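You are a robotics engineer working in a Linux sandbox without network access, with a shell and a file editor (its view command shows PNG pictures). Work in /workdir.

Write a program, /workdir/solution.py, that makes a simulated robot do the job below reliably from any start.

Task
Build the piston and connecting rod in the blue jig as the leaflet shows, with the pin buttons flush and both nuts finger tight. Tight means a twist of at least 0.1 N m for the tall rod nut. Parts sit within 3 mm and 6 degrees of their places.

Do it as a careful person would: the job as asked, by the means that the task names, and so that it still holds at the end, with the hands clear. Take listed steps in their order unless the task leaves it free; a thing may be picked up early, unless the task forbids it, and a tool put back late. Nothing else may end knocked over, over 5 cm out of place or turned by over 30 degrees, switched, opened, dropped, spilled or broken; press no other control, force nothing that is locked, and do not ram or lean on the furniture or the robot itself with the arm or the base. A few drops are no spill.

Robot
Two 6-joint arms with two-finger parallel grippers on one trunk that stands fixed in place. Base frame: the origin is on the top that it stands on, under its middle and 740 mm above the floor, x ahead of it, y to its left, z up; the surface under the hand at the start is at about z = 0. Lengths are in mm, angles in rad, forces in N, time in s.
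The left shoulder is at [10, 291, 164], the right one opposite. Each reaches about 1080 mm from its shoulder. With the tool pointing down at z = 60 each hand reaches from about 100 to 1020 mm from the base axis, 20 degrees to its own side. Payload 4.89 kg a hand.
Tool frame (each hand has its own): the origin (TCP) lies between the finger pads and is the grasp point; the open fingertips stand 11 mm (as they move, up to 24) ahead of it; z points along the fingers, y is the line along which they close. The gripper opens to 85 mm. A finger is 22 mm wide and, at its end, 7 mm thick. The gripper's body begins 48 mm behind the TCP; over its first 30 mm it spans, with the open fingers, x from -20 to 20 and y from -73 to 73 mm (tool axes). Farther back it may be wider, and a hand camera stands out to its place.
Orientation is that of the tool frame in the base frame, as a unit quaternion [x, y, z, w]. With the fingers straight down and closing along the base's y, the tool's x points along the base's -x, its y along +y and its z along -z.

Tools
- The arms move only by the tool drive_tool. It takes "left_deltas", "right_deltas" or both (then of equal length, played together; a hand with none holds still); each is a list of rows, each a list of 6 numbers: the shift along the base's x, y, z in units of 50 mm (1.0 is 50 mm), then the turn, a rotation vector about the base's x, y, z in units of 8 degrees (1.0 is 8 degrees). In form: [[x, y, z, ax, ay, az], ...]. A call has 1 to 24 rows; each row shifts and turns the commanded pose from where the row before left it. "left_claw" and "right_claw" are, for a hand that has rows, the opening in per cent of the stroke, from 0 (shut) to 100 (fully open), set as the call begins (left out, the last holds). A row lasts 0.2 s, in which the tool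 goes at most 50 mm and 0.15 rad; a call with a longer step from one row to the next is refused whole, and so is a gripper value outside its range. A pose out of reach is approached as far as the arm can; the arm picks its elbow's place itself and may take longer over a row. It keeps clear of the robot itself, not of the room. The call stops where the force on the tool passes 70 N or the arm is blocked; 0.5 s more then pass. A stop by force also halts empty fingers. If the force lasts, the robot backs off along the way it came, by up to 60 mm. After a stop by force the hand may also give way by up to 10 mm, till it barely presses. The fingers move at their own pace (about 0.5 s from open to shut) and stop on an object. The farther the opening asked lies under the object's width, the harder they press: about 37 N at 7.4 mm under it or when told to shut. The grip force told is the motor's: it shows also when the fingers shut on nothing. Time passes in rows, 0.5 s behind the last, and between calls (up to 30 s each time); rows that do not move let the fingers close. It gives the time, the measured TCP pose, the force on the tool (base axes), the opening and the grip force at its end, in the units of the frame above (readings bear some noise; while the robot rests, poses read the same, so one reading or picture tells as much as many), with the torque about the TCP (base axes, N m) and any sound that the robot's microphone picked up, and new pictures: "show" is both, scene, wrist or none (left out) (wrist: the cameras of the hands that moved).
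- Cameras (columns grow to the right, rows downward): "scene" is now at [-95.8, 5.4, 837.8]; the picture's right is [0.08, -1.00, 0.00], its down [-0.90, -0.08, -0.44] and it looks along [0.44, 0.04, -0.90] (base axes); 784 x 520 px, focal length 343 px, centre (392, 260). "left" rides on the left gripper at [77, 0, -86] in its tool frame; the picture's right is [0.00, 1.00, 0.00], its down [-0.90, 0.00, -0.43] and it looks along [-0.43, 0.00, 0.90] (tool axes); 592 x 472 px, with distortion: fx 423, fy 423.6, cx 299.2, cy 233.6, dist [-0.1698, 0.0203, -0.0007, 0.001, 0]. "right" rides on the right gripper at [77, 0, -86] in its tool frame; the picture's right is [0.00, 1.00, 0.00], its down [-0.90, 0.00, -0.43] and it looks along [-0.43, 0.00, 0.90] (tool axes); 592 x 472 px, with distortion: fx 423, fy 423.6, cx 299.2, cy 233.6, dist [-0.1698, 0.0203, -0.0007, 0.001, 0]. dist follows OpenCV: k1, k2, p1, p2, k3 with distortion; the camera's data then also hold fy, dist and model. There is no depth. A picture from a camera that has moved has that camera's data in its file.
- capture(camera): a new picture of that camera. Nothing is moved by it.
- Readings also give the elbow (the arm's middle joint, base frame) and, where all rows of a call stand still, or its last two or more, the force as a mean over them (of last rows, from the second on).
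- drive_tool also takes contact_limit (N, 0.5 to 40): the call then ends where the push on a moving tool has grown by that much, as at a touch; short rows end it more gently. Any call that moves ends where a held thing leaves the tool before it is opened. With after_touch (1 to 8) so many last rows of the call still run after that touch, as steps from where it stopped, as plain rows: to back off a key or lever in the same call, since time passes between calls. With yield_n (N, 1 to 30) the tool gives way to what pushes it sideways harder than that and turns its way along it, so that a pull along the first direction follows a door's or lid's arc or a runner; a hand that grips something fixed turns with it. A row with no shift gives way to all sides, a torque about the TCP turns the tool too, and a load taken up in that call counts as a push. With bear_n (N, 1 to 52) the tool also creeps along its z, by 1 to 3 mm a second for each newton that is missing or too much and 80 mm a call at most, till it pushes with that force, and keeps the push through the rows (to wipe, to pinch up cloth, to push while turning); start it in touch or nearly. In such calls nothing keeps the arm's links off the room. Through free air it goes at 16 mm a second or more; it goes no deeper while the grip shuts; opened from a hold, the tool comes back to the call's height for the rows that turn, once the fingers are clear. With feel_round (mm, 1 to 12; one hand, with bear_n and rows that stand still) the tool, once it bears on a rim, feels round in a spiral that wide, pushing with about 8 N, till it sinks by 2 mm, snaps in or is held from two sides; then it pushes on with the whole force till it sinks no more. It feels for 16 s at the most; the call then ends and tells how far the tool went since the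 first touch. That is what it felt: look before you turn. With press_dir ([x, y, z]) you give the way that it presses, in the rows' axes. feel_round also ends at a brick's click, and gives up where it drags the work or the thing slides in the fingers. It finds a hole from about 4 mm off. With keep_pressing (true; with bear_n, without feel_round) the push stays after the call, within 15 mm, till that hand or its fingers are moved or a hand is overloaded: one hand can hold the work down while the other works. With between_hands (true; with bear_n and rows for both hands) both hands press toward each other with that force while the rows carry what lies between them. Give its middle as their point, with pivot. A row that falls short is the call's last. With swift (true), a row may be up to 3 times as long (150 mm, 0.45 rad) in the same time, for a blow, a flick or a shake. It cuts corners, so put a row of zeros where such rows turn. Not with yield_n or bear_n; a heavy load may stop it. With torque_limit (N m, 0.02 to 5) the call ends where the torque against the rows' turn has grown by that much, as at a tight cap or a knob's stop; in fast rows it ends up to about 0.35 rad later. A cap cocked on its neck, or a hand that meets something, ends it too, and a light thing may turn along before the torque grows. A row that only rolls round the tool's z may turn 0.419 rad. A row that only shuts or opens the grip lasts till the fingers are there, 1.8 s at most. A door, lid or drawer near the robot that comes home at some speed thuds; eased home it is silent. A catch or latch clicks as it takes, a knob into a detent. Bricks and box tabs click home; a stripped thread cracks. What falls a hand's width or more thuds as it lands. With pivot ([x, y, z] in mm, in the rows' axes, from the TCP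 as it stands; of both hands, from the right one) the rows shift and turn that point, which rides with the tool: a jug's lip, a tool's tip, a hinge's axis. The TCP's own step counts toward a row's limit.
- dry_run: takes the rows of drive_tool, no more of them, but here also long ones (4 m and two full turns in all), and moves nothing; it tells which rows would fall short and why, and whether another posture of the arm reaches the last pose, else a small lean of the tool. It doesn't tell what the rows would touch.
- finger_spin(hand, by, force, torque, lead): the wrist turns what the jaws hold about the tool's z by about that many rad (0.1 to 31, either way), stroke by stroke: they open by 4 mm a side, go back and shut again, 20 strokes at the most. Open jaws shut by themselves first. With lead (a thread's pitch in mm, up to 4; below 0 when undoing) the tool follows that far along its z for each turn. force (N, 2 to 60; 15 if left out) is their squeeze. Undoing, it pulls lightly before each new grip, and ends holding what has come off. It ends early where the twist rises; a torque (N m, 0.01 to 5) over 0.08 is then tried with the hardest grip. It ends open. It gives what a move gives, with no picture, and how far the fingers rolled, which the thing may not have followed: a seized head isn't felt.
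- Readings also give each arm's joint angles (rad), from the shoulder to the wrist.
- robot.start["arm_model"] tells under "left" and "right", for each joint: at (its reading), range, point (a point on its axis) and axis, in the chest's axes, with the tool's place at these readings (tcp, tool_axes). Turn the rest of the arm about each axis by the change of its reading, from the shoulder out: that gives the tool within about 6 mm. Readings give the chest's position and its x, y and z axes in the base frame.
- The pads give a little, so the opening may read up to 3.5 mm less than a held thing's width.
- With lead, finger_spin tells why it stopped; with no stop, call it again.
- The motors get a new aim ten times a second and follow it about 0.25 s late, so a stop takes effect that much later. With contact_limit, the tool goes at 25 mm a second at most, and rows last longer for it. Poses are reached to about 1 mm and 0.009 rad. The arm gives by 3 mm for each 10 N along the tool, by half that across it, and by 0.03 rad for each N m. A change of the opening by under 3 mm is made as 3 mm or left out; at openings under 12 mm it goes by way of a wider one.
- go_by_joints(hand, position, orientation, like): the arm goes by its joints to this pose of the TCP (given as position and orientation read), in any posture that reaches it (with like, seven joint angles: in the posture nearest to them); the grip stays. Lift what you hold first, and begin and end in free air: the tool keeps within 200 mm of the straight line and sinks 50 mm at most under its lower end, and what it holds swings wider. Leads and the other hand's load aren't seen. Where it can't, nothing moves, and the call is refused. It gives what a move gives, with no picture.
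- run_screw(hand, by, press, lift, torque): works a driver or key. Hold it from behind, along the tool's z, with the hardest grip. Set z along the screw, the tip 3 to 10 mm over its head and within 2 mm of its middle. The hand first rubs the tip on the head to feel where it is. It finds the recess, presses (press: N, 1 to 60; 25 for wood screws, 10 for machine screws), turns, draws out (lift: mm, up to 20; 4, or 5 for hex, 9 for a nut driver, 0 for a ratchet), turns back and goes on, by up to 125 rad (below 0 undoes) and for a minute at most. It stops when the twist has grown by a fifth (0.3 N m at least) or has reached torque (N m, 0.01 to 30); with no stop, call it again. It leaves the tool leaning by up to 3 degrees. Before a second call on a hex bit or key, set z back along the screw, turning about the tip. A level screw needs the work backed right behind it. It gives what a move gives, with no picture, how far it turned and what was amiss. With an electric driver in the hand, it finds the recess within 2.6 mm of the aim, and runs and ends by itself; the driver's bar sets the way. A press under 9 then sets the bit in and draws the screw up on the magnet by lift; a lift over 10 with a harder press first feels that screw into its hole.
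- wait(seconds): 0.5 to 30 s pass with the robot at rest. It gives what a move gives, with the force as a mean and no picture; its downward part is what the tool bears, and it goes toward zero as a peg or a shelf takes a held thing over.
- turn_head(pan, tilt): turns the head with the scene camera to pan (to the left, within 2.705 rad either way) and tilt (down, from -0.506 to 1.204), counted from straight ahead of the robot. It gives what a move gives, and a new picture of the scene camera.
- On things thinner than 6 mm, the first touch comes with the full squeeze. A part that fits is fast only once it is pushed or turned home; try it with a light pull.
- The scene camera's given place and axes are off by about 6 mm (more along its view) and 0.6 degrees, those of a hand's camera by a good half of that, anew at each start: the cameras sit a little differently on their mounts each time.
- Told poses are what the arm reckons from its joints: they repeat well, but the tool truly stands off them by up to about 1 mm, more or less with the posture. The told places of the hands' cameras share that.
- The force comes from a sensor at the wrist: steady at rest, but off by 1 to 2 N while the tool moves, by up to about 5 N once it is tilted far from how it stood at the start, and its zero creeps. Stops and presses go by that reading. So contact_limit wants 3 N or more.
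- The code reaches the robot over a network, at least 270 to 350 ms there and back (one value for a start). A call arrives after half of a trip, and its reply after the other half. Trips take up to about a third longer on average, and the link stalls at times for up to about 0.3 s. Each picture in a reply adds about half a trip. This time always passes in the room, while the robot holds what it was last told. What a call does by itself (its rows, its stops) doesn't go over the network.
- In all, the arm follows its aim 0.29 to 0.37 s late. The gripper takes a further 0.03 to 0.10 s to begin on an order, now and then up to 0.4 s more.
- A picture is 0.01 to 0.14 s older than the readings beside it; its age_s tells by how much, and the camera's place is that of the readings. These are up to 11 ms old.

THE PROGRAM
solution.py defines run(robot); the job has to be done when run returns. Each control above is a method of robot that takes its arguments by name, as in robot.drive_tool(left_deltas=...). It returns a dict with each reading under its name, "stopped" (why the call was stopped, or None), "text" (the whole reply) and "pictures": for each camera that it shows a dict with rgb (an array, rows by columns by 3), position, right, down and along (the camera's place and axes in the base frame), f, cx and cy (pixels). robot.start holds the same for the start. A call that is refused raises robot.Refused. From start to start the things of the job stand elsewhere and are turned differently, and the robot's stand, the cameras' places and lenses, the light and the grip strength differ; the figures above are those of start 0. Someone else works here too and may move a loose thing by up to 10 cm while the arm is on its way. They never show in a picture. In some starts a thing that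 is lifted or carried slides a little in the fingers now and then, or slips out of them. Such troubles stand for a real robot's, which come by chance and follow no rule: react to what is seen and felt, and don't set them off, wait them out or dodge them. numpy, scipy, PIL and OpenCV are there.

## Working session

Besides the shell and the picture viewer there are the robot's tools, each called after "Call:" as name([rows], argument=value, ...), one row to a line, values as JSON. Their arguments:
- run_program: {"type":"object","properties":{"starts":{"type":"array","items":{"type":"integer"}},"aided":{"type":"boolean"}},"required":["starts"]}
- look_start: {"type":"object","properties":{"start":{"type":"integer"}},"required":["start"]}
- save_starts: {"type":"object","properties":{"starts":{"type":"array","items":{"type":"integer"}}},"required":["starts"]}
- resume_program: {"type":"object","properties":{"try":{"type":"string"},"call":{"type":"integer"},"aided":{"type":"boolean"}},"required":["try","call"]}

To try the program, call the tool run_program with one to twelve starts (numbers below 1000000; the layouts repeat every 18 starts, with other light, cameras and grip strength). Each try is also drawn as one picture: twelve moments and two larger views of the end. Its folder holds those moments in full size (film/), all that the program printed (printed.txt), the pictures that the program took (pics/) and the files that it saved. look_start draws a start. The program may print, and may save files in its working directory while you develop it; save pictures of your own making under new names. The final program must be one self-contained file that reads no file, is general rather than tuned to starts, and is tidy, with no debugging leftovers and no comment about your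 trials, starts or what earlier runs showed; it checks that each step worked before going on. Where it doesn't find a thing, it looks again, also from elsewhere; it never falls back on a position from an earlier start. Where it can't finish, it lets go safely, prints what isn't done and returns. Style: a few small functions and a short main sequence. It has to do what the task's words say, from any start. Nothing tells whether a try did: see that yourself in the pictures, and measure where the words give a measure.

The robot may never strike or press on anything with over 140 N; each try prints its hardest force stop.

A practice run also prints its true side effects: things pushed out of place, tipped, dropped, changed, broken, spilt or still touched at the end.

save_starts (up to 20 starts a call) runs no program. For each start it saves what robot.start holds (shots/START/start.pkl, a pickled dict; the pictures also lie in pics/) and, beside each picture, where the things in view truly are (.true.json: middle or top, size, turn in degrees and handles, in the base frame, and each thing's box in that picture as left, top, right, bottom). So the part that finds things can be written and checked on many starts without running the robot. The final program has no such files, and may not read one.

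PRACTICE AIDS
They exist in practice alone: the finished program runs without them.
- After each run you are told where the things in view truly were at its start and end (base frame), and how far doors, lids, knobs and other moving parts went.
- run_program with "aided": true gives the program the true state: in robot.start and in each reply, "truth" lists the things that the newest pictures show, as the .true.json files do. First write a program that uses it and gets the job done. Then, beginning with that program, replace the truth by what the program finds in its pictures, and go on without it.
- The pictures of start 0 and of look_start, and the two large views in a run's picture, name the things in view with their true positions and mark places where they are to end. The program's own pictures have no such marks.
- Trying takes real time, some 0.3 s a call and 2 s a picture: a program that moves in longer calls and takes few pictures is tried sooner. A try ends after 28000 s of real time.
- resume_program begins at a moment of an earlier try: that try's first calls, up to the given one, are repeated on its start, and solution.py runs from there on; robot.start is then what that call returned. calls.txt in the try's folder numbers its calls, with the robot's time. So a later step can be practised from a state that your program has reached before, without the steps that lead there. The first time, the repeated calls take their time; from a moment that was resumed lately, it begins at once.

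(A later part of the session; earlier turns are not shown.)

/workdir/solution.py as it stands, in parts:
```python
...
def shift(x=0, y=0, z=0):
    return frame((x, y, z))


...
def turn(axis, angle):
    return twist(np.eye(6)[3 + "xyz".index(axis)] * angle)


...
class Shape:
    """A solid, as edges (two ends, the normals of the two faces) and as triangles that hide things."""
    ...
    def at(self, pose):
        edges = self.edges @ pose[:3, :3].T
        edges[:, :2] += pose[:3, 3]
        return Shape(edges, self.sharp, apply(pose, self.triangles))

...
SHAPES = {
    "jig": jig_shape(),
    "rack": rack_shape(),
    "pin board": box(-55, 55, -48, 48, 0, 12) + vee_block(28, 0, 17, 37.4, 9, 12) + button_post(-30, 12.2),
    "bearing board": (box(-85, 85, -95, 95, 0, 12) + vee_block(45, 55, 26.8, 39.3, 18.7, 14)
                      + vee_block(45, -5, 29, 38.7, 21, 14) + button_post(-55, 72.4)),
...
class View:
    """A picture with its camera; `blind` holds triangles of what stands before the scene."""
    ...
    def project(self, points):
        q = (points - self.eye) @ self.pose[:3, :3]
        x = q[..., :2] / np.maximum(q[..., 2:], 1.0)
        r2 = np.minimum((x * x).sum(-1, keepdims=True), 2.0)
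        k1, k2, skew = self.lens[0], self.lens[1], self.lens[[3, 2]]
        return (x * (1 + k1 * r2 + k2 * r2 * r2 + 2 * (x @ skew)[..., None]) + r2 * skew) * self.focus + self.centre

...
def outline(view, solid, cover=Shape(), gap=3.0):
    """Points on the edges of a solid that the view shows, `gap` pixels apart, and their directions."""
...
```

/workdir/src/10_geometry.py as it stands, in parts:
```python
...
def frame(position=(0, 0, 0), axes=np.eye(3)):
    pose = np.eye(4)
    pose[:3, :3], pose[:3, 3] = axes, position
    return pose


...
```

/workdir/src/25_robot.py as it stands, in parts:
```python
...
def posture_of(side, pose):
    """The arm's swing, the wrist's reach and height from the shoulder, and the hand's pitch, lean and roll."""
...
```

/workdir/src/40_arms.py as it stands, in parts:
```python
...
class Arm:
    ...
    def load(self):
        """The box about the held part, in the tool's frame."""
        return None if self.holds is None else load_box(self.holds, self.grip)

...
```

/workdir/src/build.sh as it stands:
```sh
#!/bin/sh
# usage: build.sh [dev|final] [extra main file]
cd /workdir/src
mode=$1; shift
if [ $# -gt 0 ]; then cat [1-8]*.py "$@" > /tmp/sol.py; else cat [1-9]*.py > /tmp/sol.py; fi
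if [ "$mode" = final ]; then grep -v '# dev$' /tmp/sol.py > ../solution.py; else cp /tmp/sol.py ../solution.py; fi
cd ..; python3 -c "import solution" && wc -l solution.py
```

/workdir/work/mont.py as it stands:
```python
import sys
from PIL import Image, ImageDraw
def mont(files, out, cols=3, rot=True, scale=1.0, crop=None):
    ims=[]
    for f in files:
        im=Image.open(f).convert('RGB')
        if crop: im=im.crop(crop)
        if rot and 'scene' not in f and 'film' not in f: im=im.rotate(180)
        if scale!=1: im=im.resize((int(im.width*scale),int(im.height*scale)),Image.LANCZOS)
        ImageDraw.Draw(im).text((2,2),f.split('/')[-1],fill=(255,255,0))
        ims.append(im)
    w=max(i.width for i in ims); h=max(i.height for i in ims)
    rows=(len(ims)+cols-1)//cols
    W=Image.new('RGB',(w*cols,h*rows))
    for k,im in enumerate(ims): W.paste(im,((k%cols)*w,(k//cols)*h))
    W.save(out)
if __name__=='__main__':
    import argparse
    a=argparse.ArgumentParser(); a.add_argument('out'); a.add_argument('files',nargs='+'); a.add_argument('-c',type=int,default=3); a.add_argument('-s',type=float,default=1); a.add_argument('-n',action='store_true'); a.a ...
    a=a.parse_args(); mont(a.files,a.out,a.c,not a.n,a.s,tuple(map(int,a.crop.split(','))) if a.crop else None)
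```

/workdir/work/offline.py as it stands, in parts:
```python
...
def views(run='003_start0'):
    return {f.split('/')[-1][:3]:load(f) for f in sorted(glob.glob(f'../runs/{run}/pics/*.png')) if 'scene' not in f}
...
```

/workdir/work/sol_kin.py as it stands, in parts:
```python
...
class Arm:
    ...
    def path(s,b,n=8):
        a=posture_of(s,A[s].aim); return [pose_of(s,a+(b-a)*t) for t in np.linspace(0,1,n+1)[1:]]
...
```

```bash
cd /workdir; ls runs/015_start8/pics/*.png; python3 work/mont.py work/m.png runs/015_start8/pics/000_scene.png runs/015_start8/pics/00[58]_left.png runs/015_start8/pics/012_left.png runs/015_start8/pics/016_left.png runs/015_start8/pics/037_scene.png runs/015_start8/pics/048_right.png runs/015_start8/pics/052_right.png -c 3 -s 0.9
python3 - <<'E'
import pickle,numpy as np,solution as S
from scipy.spatial.transform import Rotation
for i in range(18):
    s=pickle.load(open(f'shots/{i}/start.pkl','rb'))
    print(i,[S.posture_of(k,S.frame(s[k+'_position'],Rotation.from_quat(s[k+'_orientation']).as_matrix())).round()[:3] for k in ('left','right')],[np.round(s[k+'_position']) for k in ('left','right')])
E
```

```text
runs/015_start8/pics/000_left.png
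runs/015_start8/pics/000_right.png
runs/015_start8/pics/000_scene.png
runs/015_start8/pics/005_left.png
runs/015_start8/pics/008_left.png
runs/015_start8/pics/012_left.png
runs/015_start8/pics/016_left.png
runs/015_start8/pics/019_left.png
runs/015_start8/pics/024_left.png
runs/015_start8/pics/031_right.png
runs/015_start8/pics/035_right.png
runs/015_start8/pics/037_scene.png
runs/015_start8/pics/041_right.png
runs/015_start8/pics/044_right.png
runs/015_start8/pics/048_right.png
runs/015_start8/pics/052_right.png
runs/015_start8/pics/057_left.png
runs/015_start8/pics/061_left.png
runs/015_start8/pics/065_left.png
runs/015_start8/pics/070_left.png
0 [array([-21., 379., 468.]), array([ 11., 312., 399.])] [array([458., 121., 390.]), array([ 491., -369.,  321.])]
1 [array([ -6., 499., 383.]), array([-12., 409., 465.])] [array([642., 228., 305.]), array([ 530., -183.,  387.])]
2 [array([ 70., 296., 459.]), array([-40., 443., 454.])] [array([320., 748., 381.]), array([387.,  34., 376.])]
3 [array([-35., 597., 380.]), array([ 31., 378., 409.])] [array([554., -89., 302.]), array([ 538., -554.,  331.])]
4 [array([-22., 487., 455.]), array([ 13., 409., 450.])] [array([556.,  78., 377.]), array([ 586., -406.,  372.])]
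5 [array([-31., 561., 403.]), array([ 21., 255., 469.])] [array([561., -32., 326.]), array([ 440., -421.,  391.])]
6 [array([-32., 572., 404.]), array([ 31., 373., 456.])] [array([559., -49., 326.]), array([ 535., -550.,  378.])]
7 [array([-23., 394., 483.]), array([ 13., 423., 445.])] [array([463., 105., 405.]), array([ 599., -409.,  366.])]
8 [array([-13., 419., 415.]), array([  4., 441., 432.])] [array([535., 170., 337.]), array([ 609., -323.,  354.])]
9 [array([-29., 549., 402.]), array([ 36., 356., 393.])] [array([561., -14., 324.]), array([ 508., -579.,  315.])]
10 [array([-22., 487., 441.]), array([ 27., 376., 403.])] [array([555.,  78., 363.]), array([ 545., -515.,  325.])]
11 [array([-22., 488., 388.]), array([ 29., 272., 393.])] [array([556.,  77., 310.]), array([ 451., -480.,  315.])]
12 [array([-29., 448., 482.]), array([ 28., 402., 438.])] [array([473.,  36., 404.]), array([ 566., -540.,  360.])]
13 [array([ -5., 354., 417.]), array([-20., 371., 475.])] [array([502., 250., 339.]), array([ 457., -133.,  396.])]
14 [array([-23., 495., 386.]), array([ 17., 281., 470.])] [array([557.,  67., 308.]), array([ 464., -404.,  392.])]
15 [array([-18., 453., 399.]), array([  2., 311., 457.])] [array([548., 125., 322.]), array([ 475., -299.,  379.])]
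16 [array([-23., 499., 456.]), array([ 15., 382., 448.])] [array([557.,  60., 378.]), array([ 560., -412.,  370.])]
17 [array([-28., 535., 433.]), array([ 20., 435., 440.])] [array([561.,   8., 355.]), array([ 609., -481.,  362.])]
```

View /workdir/work/m.png

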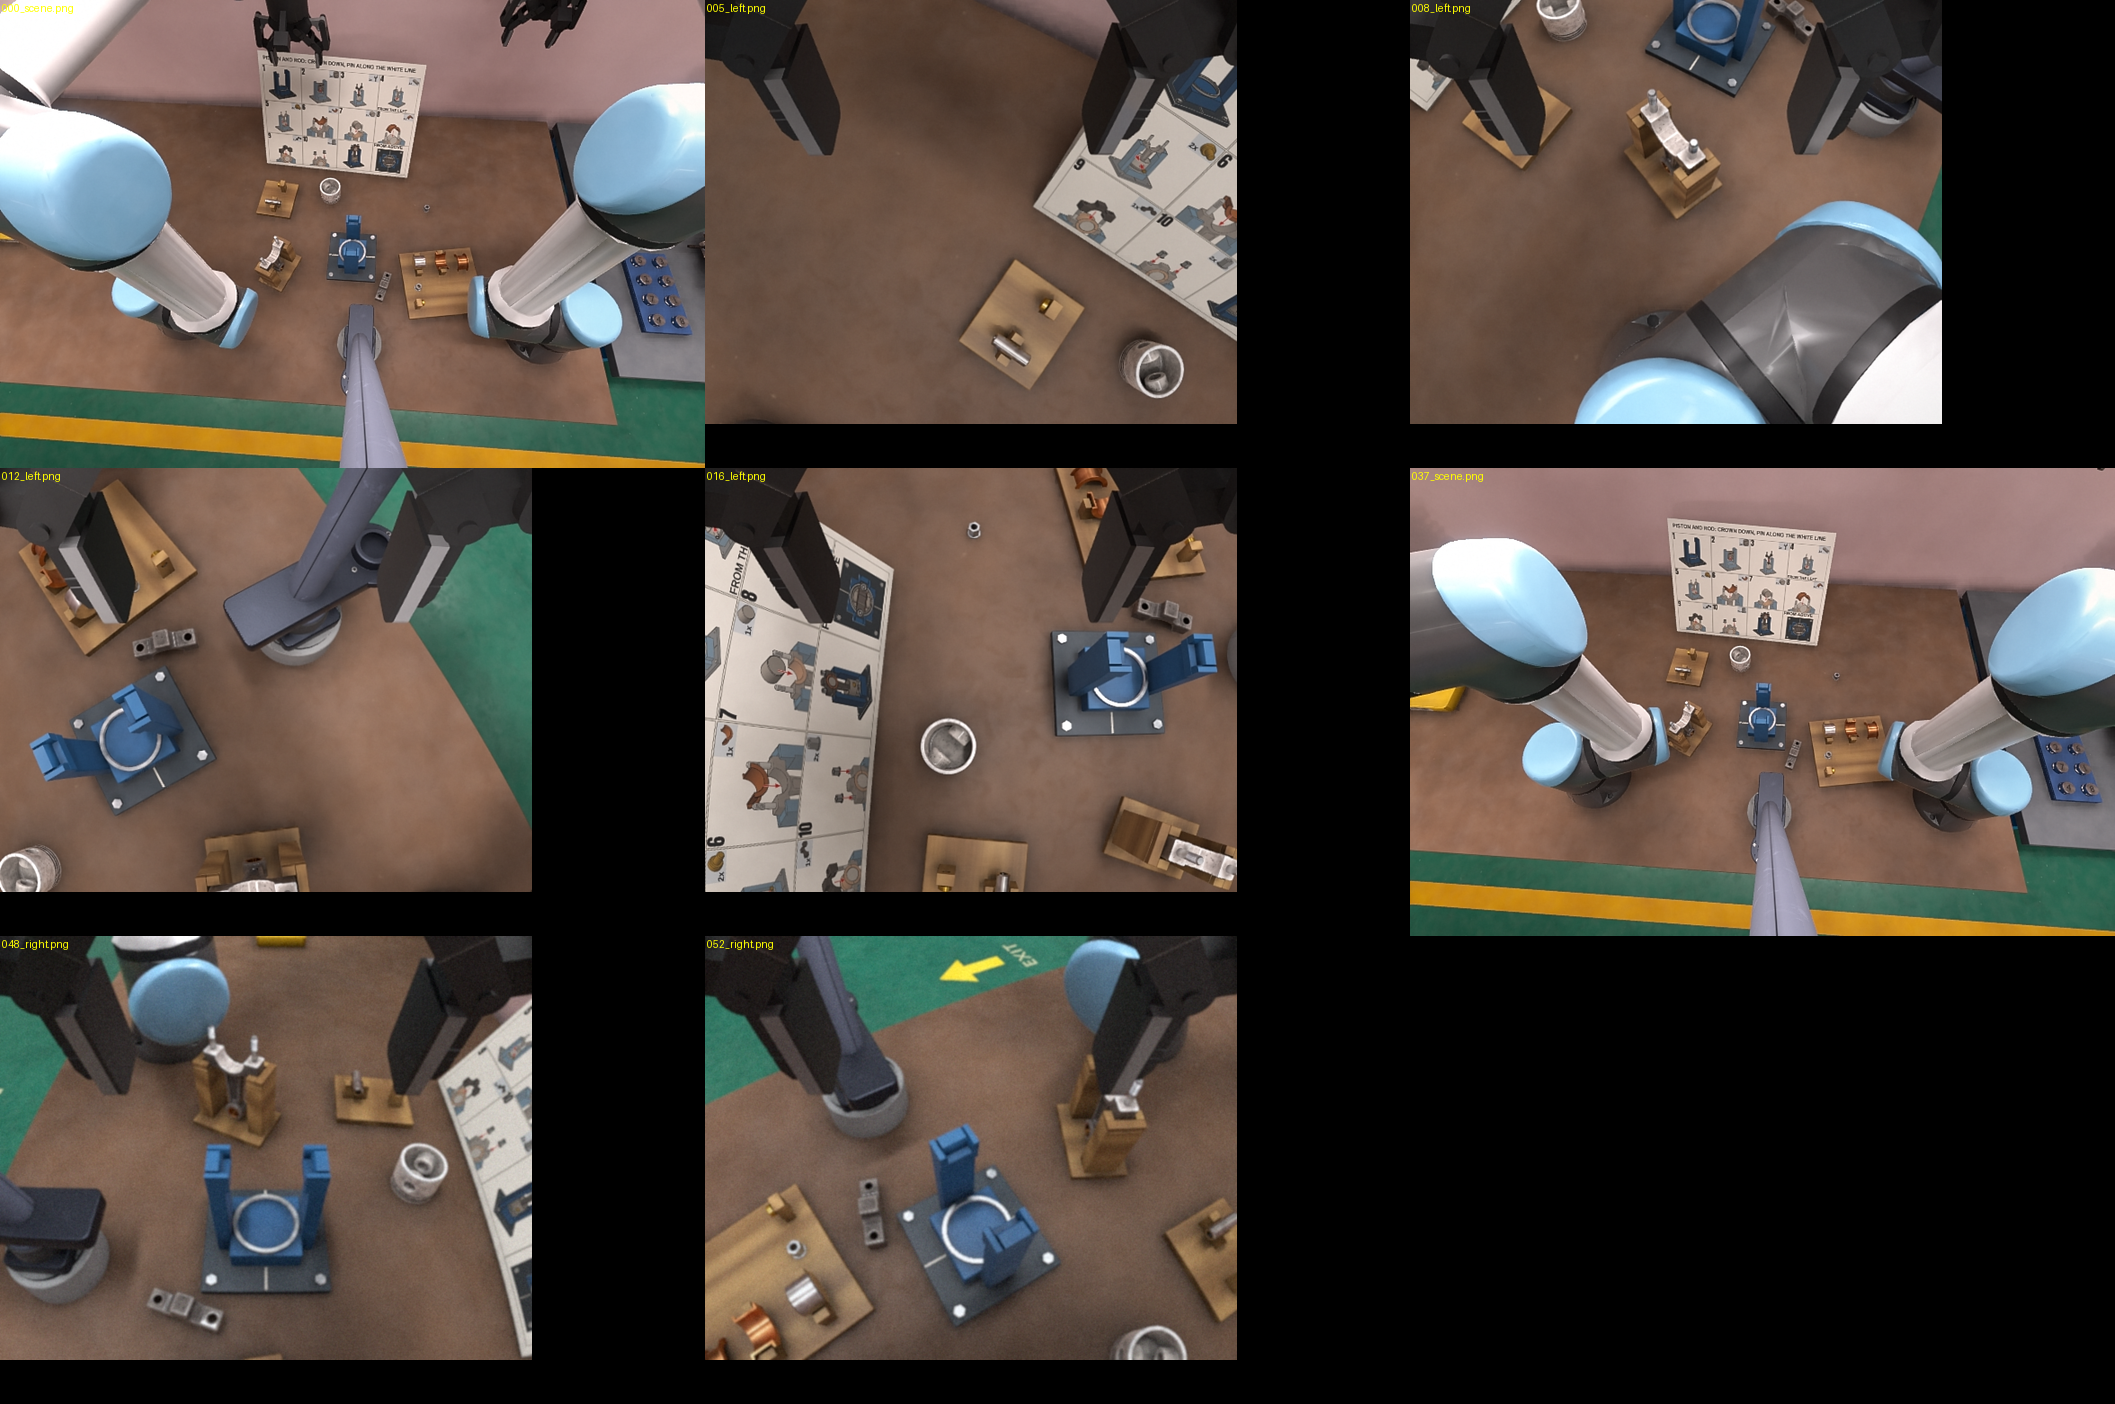

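```bash
cd /workdir; sed -i '/^ *print(/d; s/; print(.jig.,c)//' work/exp8.py; src/build.sh dev /workdir/work/exp8.py; tail -22 solution.py | cut -c1-120
```

```text
770 solution.py
            return [cell.look(arm)]
    return []
import pickle,time
def run(robot):
    cell=Cell(robot); L,R=cell.arms
    park(cell,R,ASIDE) if R.pose[1,3]<-L.pose[1,3] else park(cell,L,ASIDE)
    views=[]
    t=time.process_time()
    for x,y in ((390,330),(110,330),(110,110),(390,110),(390,-110),(110,-110),(110,-330),(390,-330)):
        v=look_at(cell,np.array([x,y,0.]),430); views+=v
    park(cell,R,ASIDE); park(cell,L,ASIDE)
    s=View(robot.capture(camera='scene')['pictures']['scene']); im=s.image
    m=((im[...,2]>1.5*im[...,0])&(im[...,2]>1.15*im[...,1])&(im[...,2]<190)); ys,xs=np.nonzero(m); P=s.on_level(np.c_[xs
    P=P[(abs(P[:,1])<160)&(P[:,0]>90)&(P[:,0]<420)]; c=np.median(P,0)
    for arm in (R,L):
        o=cell.other(arm); park(cell,o,ASIDE); o.post=True
        for yaw,slant,d in ((-80,30,370),(0,10,340),(80,30,370),(150*SIDES[arm.side]*-1,20,350)):
            v=look_at(cell,np.array([c[0],c[1],60.]),d,yaw,slant); views+=v
        o.post=None
    for v in views: v.side=v.arm.side; del v.arm
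    s.side='scene'
    pickle.dump([dict(v.__dict__,image=v.image.astype(np.float16)) for v in views+[s]],open('views.pkl','wb'))
```

Call:
run_program(starts=[13,14,15,16,17])

```text
start 13: the program ran to its end; ended at 102 s after 57 calls; force stops 0; side effects: none; picture: runs/016_start13/film.png
truly, at the start (base frame, mm): new piston middle [408.0, 177.0, 24.0], turned 22.0 degrees; connecting rod middle [256.0, 237.0, 80.0], turned -96.0 degrees; gudgeon pin middle [276.0, 383.0, 38.0], turned -85.0 degrees; bearing shell middle [316.0, -160.0, 32.0], turned -93.0 degrees; crankpin gauge middle [320.0, -100.0, 44.0], turned -93.0 degrees; bearing shell middle [313.0, -214.0, 24.0], turned -93.0 degrees; rod cap middle [257.0, -287.0, 18.0], turned 82.0 degrees; tall rod nut middle [183.0, 154.0, 8.0], turned 3.0 degrees; tall rod nut middle [297.0, 153.0, 8.0], turned 95.0 degrees; leaflet middle [607.0, 33.0, 133.0], turned -77.0 degrees; rod rack middle [256.0, 237.0, 51.0], turned -96.0 degrees; pin board middle [304.0, 385.0, 24.0], turned -85.0 degrees; bearing board middle [272.0, -152.0, 24.0], turned -93.0 degrees
truly, at the end (base frame, mm): new piston middle [408.0, 177.0, 24.0], turned 22.0 degrees; connecting rod middle [256.0, 237.0, 80.0], turned -96.0 degrees; gudgeon pin middle [276.0, 383.0, 38.0], turned -85.0 degrees; pin button middle [220.0, -82.0, 38.0], turned 87.0 degrees; bearing shell middle [316.0, -160.0, 32.0], turned -93.0 degrees; crankpin gauge middle [320.0, -100.0, 44.0], turned -93.0 degrees; bearing shell middle [313.0, -214.0, 24.0], turned -93.0 degrees; rod cap middle [257.0, -287.0, 18.0], turned 82.0 degrees; tall rod nut middle [183.0, 154.0, 8.0], turned 3.0 degrees; tall rod nut middle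 [297.0, 153.0, 8.0], turned 95.0 degrees; rod rack middle [256.0, 237.0, 51.0], turned -96.0 degrees; leaflet middle [607.0, 33.0, 133.0], turned -77.0 degrees; bearing board middle [272.0, -152.0, 24.0], turned -93.0 degrees; pin board middle [304.0, 385.0, 24.0], turned -85.0 degrees

start 14: the program ran to its end; ended at 104 s after 56 calls; force stops 0; side effects: none; picture: runs/016_start14/film.png
truly, at the start (base frame, mm): new piston middle [435.0, -42.0, 24.0], turned 61.0 degrees; connecting rod middle [450.0, 190.0, 80.0], turned -83.0 degrees; gudgeon pin middle [208.0, 202.0, 38.0], turned -88.0 degrees; bearing shell middle [285.0, -212.0, 32.0], turned -67.0 degrees; crankpin gauge middle [262.0, -156.0, 44.0], turned -67.0 degrees; bearing shell middle [306.0, -262.0, 24.0], turned -67.0 degrees; rod cap middle [273.0, -357.0, 10.0], turned -46.0 degrees; tall rod nut middle [192.0, -278.0, 20.0], turned 19.0 degrees; tall rod nut middle [417.0, -192.0, 8.0], turned -168.0 degrees; leaflet middle [629.0, 39.0, 133.0], turned -87.0 degrees; rod rack middle [450.0, 190.0, 51.0], turned -83.0 degrees
truly, at the end (base frame, mm): new piston middle [435.0, -42.0, 24.0], turned 61.0 degrees; connecting rod middle [450.0, 190.0, 80.0], turned -83.0 degrees; gudgeon pin middle [208.0, 202.0, 38.0], turned -88.0 degrees; pin button middle [266.0, 196.0, 38.0], turned 92.0 degrees; pin button middle [165.0, -184.0, 38.0], turned 113.0 degrees; bearing shell middle [285.0, -212.0, 32.0], turned -67.0 degrees; crankpin gauge middle [262.0, -156.0, 44.0], turned -67.0 degrees; bearing shell middle [306.0, -262.0, 24.0], turned -67.0 degrees; rod cap middle [273.0, -357.0, 10.0], turned -46.0 degrees; tall rod nut middle [192.0, -278.0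, 20.0], turned 19.0 degrees; tall rod nut middle [417.0, -192.0, 8.0], turned -168.0 degrees; pin board middle [236.0, 203.0, 24.0], turned -88.0 degrees; rod rack middle [450.0, 190.0, 51.0], turned -83.0 degrees; leaflet middle [629.0, 39.0, 133.0], turned -87.0 degrees; bearing board middle [242.0, -224.0, 24.0], turned -67.0 degrees

start 15: the program ran to its end; ended at 103 s after 56 calls; force stops 0; side effects: none; picture: runs/016_start15/film.png
truly, at the start (base frame, mm): new piston middle [397.0, 239.0, 24.0], turned -176.0 degrees; connecting rod middle [307.0, 136.0, 80.0], turned -104.0 degrees; gudgeon pin middle [255.0, 293.0, 38.0], turned -64.0 degrees; bearing shell middle [315.0, -261.0, 32.0], turned -76.0 degrees; crankpin gauge middle [300.0, -203.0, 44.0], turned -76.0 degrees; bearing shell middle [329.0, -314.0, 24.0], turned -76.0 degrees; rod cap middle [453.0, -276.0, 18.0], turned 152.0 degrees; tall rod nut middle [295.0, 24.0, 18.0], turned -170.0 degrees; tall rod nut middle [185.0, 21.0, 7.0], turned -85.0 degrees; leaflet middle [586.0, 50.0, 133.0], turned -87.0 degrees; rod rack middle [307.0, 136.0, 51.0], turned -104.0 degrees; bearing board middle [270.0, -267.0, 24.0], turned -76.0 degrees; pin board middle [280.0, 305.0, 24.0], turned -64.0 degrees
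truly, at the end (base frame, mm): new piston middle [397.0, 239.0, 24.0], turned -176.0 degrees; connecting rod middle [307.0, 136.0, 80.0], turned -104.0 degrees; gudgeon pin middle [255.0, 293.0, 38.0], turned -64.0 degrees; pin button middle [200.0, -216.0, 38.0], turned 104.0 degrees; bearing shell middle [315.0, -261.0, 32.0], turned -76.0 degrees; crankpin gauge middle [300.0, -203.0, 44.0], turned -76.0 degrees; bearing shell middle [329.0, -314.0, 24.0], turned -76.0 degrees; rod cap middle [453.0, -276.0, 18.0], turned 152.0 degrees; tall rod nut middle [295.0, 24.0, 18.0], turned -170.0 degrees; tall rod nut middle [185.0, 21.0, 7.0], turned -85.0 degrees; rod rack middle [307.0, 136.0, 51.0], turned -104.0 degrees; leaflet middle [586.0, 50.0, 133.0], turned -87.0 degrees; bearing board middle [270.0, -267.0, 24.0], turned -76.0 degrees; pin board middle [280.0, 305.0, 24.0], turned -64.0 degrees

start 16: the program ran to its end; ended at 99 s after 56 calls; force stops 0; side effects: none; picture: runs/016_start16/film.png
truly, at the start (base frame, mm): new piston middle [476.0, -17.0, 24.0], turned -153.0 degrees; connecting rod middle [335.0, 154.0, 80.0], turned -118.0 degrees; gudgeon pin middle [260.0, 322.0, 38.0], turned -80.0 degrees; bearing shell middle [382.0, -218.0, 32.0], turned -82.0 degrees; crankpin gauge middle [374.0, -159.0, 44.0], turned -82.0 degrees; bearing shell middle [390.0, -273.0, 24.0], turned -82.0 degrees; leaflet middle [653.0, -38.0, 133.0], turned -91.0 degrees; rod rack middle [335.0, 154.0, 51.0], turned -118.0 degrees
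truly, at the end (base frame, mm): new piston middle [476.0, -17.0, 24.0], turned -153.0 degrees; connecting rod middle [335.0, 154.0, 80.0], turned -118.0 degrees; gudgeon pin middle [260.0, 322.0, 38.0], turned -80.0 degrees; pin button middle [273.0, -160.0, 38.0], turned 98.0 degrees; bearing shell middle [382.0, -218.0, 32.0], turned -82.0 degrees; crankpin gauge middle [374.0, -159.0, 44.0], turned -82.0 degrees; bearing shell middle [390.0, -273.0, 24.0], turned -82.0 degrees; rod cap middle [169.0, -312.0, 18.0], turned 33.0 degrees; tall rod nut middle [317.0, -363.0, 8.0], turned -91.0 degrees; tall rod nut middle [210.0, -52.0, 18.0], turned 83.0 degrees; rod rack middle [335.0, 154.0, 51.0], turned -118.0 degrees; bearing board middle [337.0, -220.0, 24.0], turned -82.0 degrees; leaflet middle [653.0, -38.0, 133.0], turned -91.0 degrees; pin board middle [287.0, 327.0, 24.0], turned -80.0 degrees

start 17: the program ran to its end; ended at 106 s after 56 calls; force stops 0; side effects: none; picture: runs/016_start17/film.png
truly, at the start (base frame, mm): new piston middle [435.0, -16.0, 24.0], turned -131.0 degrees; connecting rod middle [359.0, 140.0, 80.0], turned -97.0 degrees; gudgeon pin middle [179.0, 306.0, 38.0], turned -110.0 degrees; bearing shell middle [381.0, -241.0, 32.0], turned -80.0 degrees; crankpin gauge middle [370.0, -182.0, 44.0], turned -80.0 degrees; bearing shell middle [391.0, -295.0, 24.0], turned -80.0 degrees; rod cap middle [474.0, -318.0, 18.0], turned 62.0 degrees; tall rod nut middle [312.0, -168.0, 20.0], turned 70.0 degrees; tall rod nut middle [280.0, -362.0, 8.0], turned -82.0 degrees; leaflet middle [640.0, 12.0, 133.0], turned -98.0 degrees; rod rack middle [359.0, 140.0, 51.0], turned -97.0 degrees
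truly, at the end (base frame, mm): new piston middle [435.0, -16.0, 24.0], turned -131.0 degrees; connecting rod middle [359.0, 140.0, 80.0], turned -97.0 degrees; gudgeon pin middle [179.0, 306.0, 38.0], turned -110.0 degrees; pin button middle [270.0, -188.0, 38.0], turned 100.0 degrees; bearing shell middle [381.0, -241.0, 32.0], turned -80.0 degrees; crankpin gauge middle [370.0, -182.0, 44.0], turned -80.0 degrees; bearing shell middle [391.0, -295.0, 24.0], turned -80.0 degrees; rod cap middle [474.0, -318.0, 18.0], turned 62.0 degrees; tall rod nut middle [312.0, -168.0, 20.0], turned 70.0 degrees; tall rod nut middle [280.0, -362.0, 8.0], turned -82.0 degrees; rod rack middle [359.0, 140.0, 51.0], turned -97.0 degrees; bearing board middle [336.0, -244.0, 24.0], turned -80.0 degrees; leaflet middle [640.0, 12.0, 133.0], turned -98.0 degrees; pin board middle [206.0, 296.0, 24.0], turned -110.0 degrees
```

```bash
cd /workdir; cat > work/data.py <<'E'
import pickle,glob,sys,numpy as np
sys.path.insert(0,'/workdir')
import solution as S
# piston, rack, pin board, bearing board, cap, nut, nut, leaflet : (x,y,z,yaw)
T={0:[(457,57,24,179),(302,165,51,-77),(287,321,24,-56),(323,-216,24,-89),(179,-273,18,-70),(254,-370,8,149),(442,-282,8,23),(642,20,133,-90)],
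1:[(286,-147,24,133),(21,-158,51,87),(178,-332,24,75),(234,203,24,61),(312,190,30,161),(95,-12,7,84),(300,3,8,-30),None],
2:[(304,-27,24,-26),(163,-109,51,79),(262,-245,24,95),(250,310,24,77),(180,187,18,173),(46,80,8,29),(260,265,20,40),None],
3:[(142,-119,24,124),(263,80,51,-61),(193,258,24,-72),(303,-312,24,-94),(418,-158,18,48),(417,-410,8,-5),None,(648,-185,133,-85)],
4:[(383,-116,24,-15),(321,81,51,-118),(281,273,24,-82),(341,-304,24,-77),(225,-123,28,-124),(200,-199,8,-103),(302,-123,18,97),(564,27,133,-90)],
5:[(54,191,24,-127),(165,136,51,-84),(216,324,24,-63),(238,-279,24,-85),(369,-367,10,58),(114,-99,8,-126),(63,-286,8,90),(498,-55,133,-105)],
6:[(153,-171,24,-35),(225,116,51,-68),(174,261,24,-63),(312,-286,24,-88),(194,-267,18,43),(428,-286,8,157),(408,-87,8,41),(574,52,133,-99)],
7:[(406,-26,24,-57),(360,136,51,-69),(222,325,24,-64),(371,-262,24,-93),(334,-132,24,-153),(318,-48,18,-35),(165,-33,8,-109),(623,23,133,-97)],
8:[(408,103,24,49),(176,213,51,-112),(382,252,24,-96),(167,-199,24,-81),(144,-53,18,73),(146,-139,20,-32),(379,-169,8,49),(589,89,133,-93)],
9:[(353,-77,24,132),(381,88,51,-125),(294,310,24,-67),(304,-290,24,-93),(402,-415,18,-55),(198,-128,8,94),(160,-321,8,121),(615,71,133,-90)],
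10:[(127,129,24,13),(305,127,51,-106),(234,250,24,-93),(328,-251,24,-91),(289,-111,18,58),(198,-208,8,-109),(281,-393,8,-171),(575,97,133,-103)],
11:[(81,-158,24,172),(388,71,51,-99),(199,261,24,-83),(372,-294,24,-85),(321,-46,23,-50),(183,-126,18,-142),(230,-141,8,8),(605,-89,133,-92)],
12:[(458,214,24,92),(294,87,51,-101),(212,248,24,-90),(241,-305,24,-91),(312,-456,18,-32),(139,-64,7,92),(327,-46,8,-133),(550,-61,133,-94)],
13:[(408,177,24,22),(256,237,51,-96),(304,385,24,-85),(272,-152,24,-93),(257,-287,18,82),(183,154,8,3),(297,153,8,95),(607,33,133,-77)],
14:[(435,-42,24,61),(450,190,51,-83),(236,203,24,-88),(242,-224,24,-67),(273,-357,10,-46),(192,-278,20,19),(417,-192,8,-168),(629,39,133,-87)],
15:[(397,239,24,-176),(307,136,51,-104),(280,305,24,-64),(270,-267,24,-76),(453,-276,18,152),(295,24,18,-170),(185,21,7,-85),(586,50,133,-87)],
16:[(476,-17,24,-153),(335,154,51,-118),(287,327,24,-80),(337,-220,24,-82),(169,-312,18,33),(317,-363,8,-91),(210,-52,18,83),(653,-38,133,-91)],
17:[(435,-16,24,-131),(359,140,51,-97),(206,296,24,-110),(336,-244,24,-80),(474,-318,18,62),(312,-168,20,70),(280,-362,8,-82),(640,12,133,-98)]}
NAMES=['piston','rack','pin board','bearing board','cap','first nut','second nut','leaflet']
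def truth(i): return dict(zip(NAMES,T[i%18]))
def load(i):
    f=[p for p in glob.glob(f'/workdir/runs/01[456]_start{i}/views.pkl')][0]
    out=[]
    for d in pickle.load(open(f,'rb')):
        v=S.View.__new__(S.View); v.__dict__.update(d); v.image=v.image.astype(np.float32); out.append(v)
    return out[:8],out[8:12],out[12:16],out[16]   # survey, right cal, left cal, scene
def overlay(v,solids,cover=None,scale=1,crop=None,colour=(0,255,0)):
    import cv2
    im=cv2.resize(np.clip(v.image,0,255).astype(np.uint8),None,fx=scale,fy=scale,interpolation=cv2.INTER_CUBIC)
    for s in solids:
        p,_=S.outline(v,s,cover or S.Shape(),gap=3/scale*1.5)
        for x,y in (v.project(p)+0.5)*scale-0.5: cv2.circle(im,(int(round(x)),int(round(y))),0,colour,-1)
    if crop is not None:
        c=((v.project(np.array(crop[0],float))+0.5)*scale).astype(int); r=int(crop[1]*scale)
        im=cv2.copyMakeBorder(im,r,r,r,r,cv2.BORDER_CONSTANT); c=np.clip(c,0,np.array(im.shape[1::-1])-2*r-1); im=im[c[1]:c[1]+2*r,c[0]:c[0]+2*r]
    return im
def sheet(ims,cols,path='/workdir/work/m.png'):
    from PIL import Image
    h=max(i.shape[0] for i in ims); w=max(i.shape[1] for i in ims); rows=-(-len(ims)//cols)
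    o=np.zeros((rows*h,cols*w,3),np.uint8)
    for k,i in enumerate(ims): o[k//cols*h:k//cols*h+i.shape[0],k%cols*w:k%cols*w+i.shape[1]]=i
    Image.fromarray(o).save(path)
E
cd work; python3 - <<'E'
from data import *
ims=[]
for i in (0,1,5,13,2,8):
    sv,r,l,sc=load(i); t=truth(i)['leaflet']
    sol=[S.SHAPES['leaflet'].at(S.shift(t[0],t[1])@S.turn('z',t[3]+90))] if t else []
    for v in (sv[0 if t else 2],sv[3 if t else 5],sc): ims.append(overlay(v,sol,colour=(255,0,0))[:,:700])
sheet([S.cv2.resize(i,None,fx=.62,fy=.62,interpolation=S.cv2.INTER_AREA) for i in ims],3)
E
```

```text
(no output)
```

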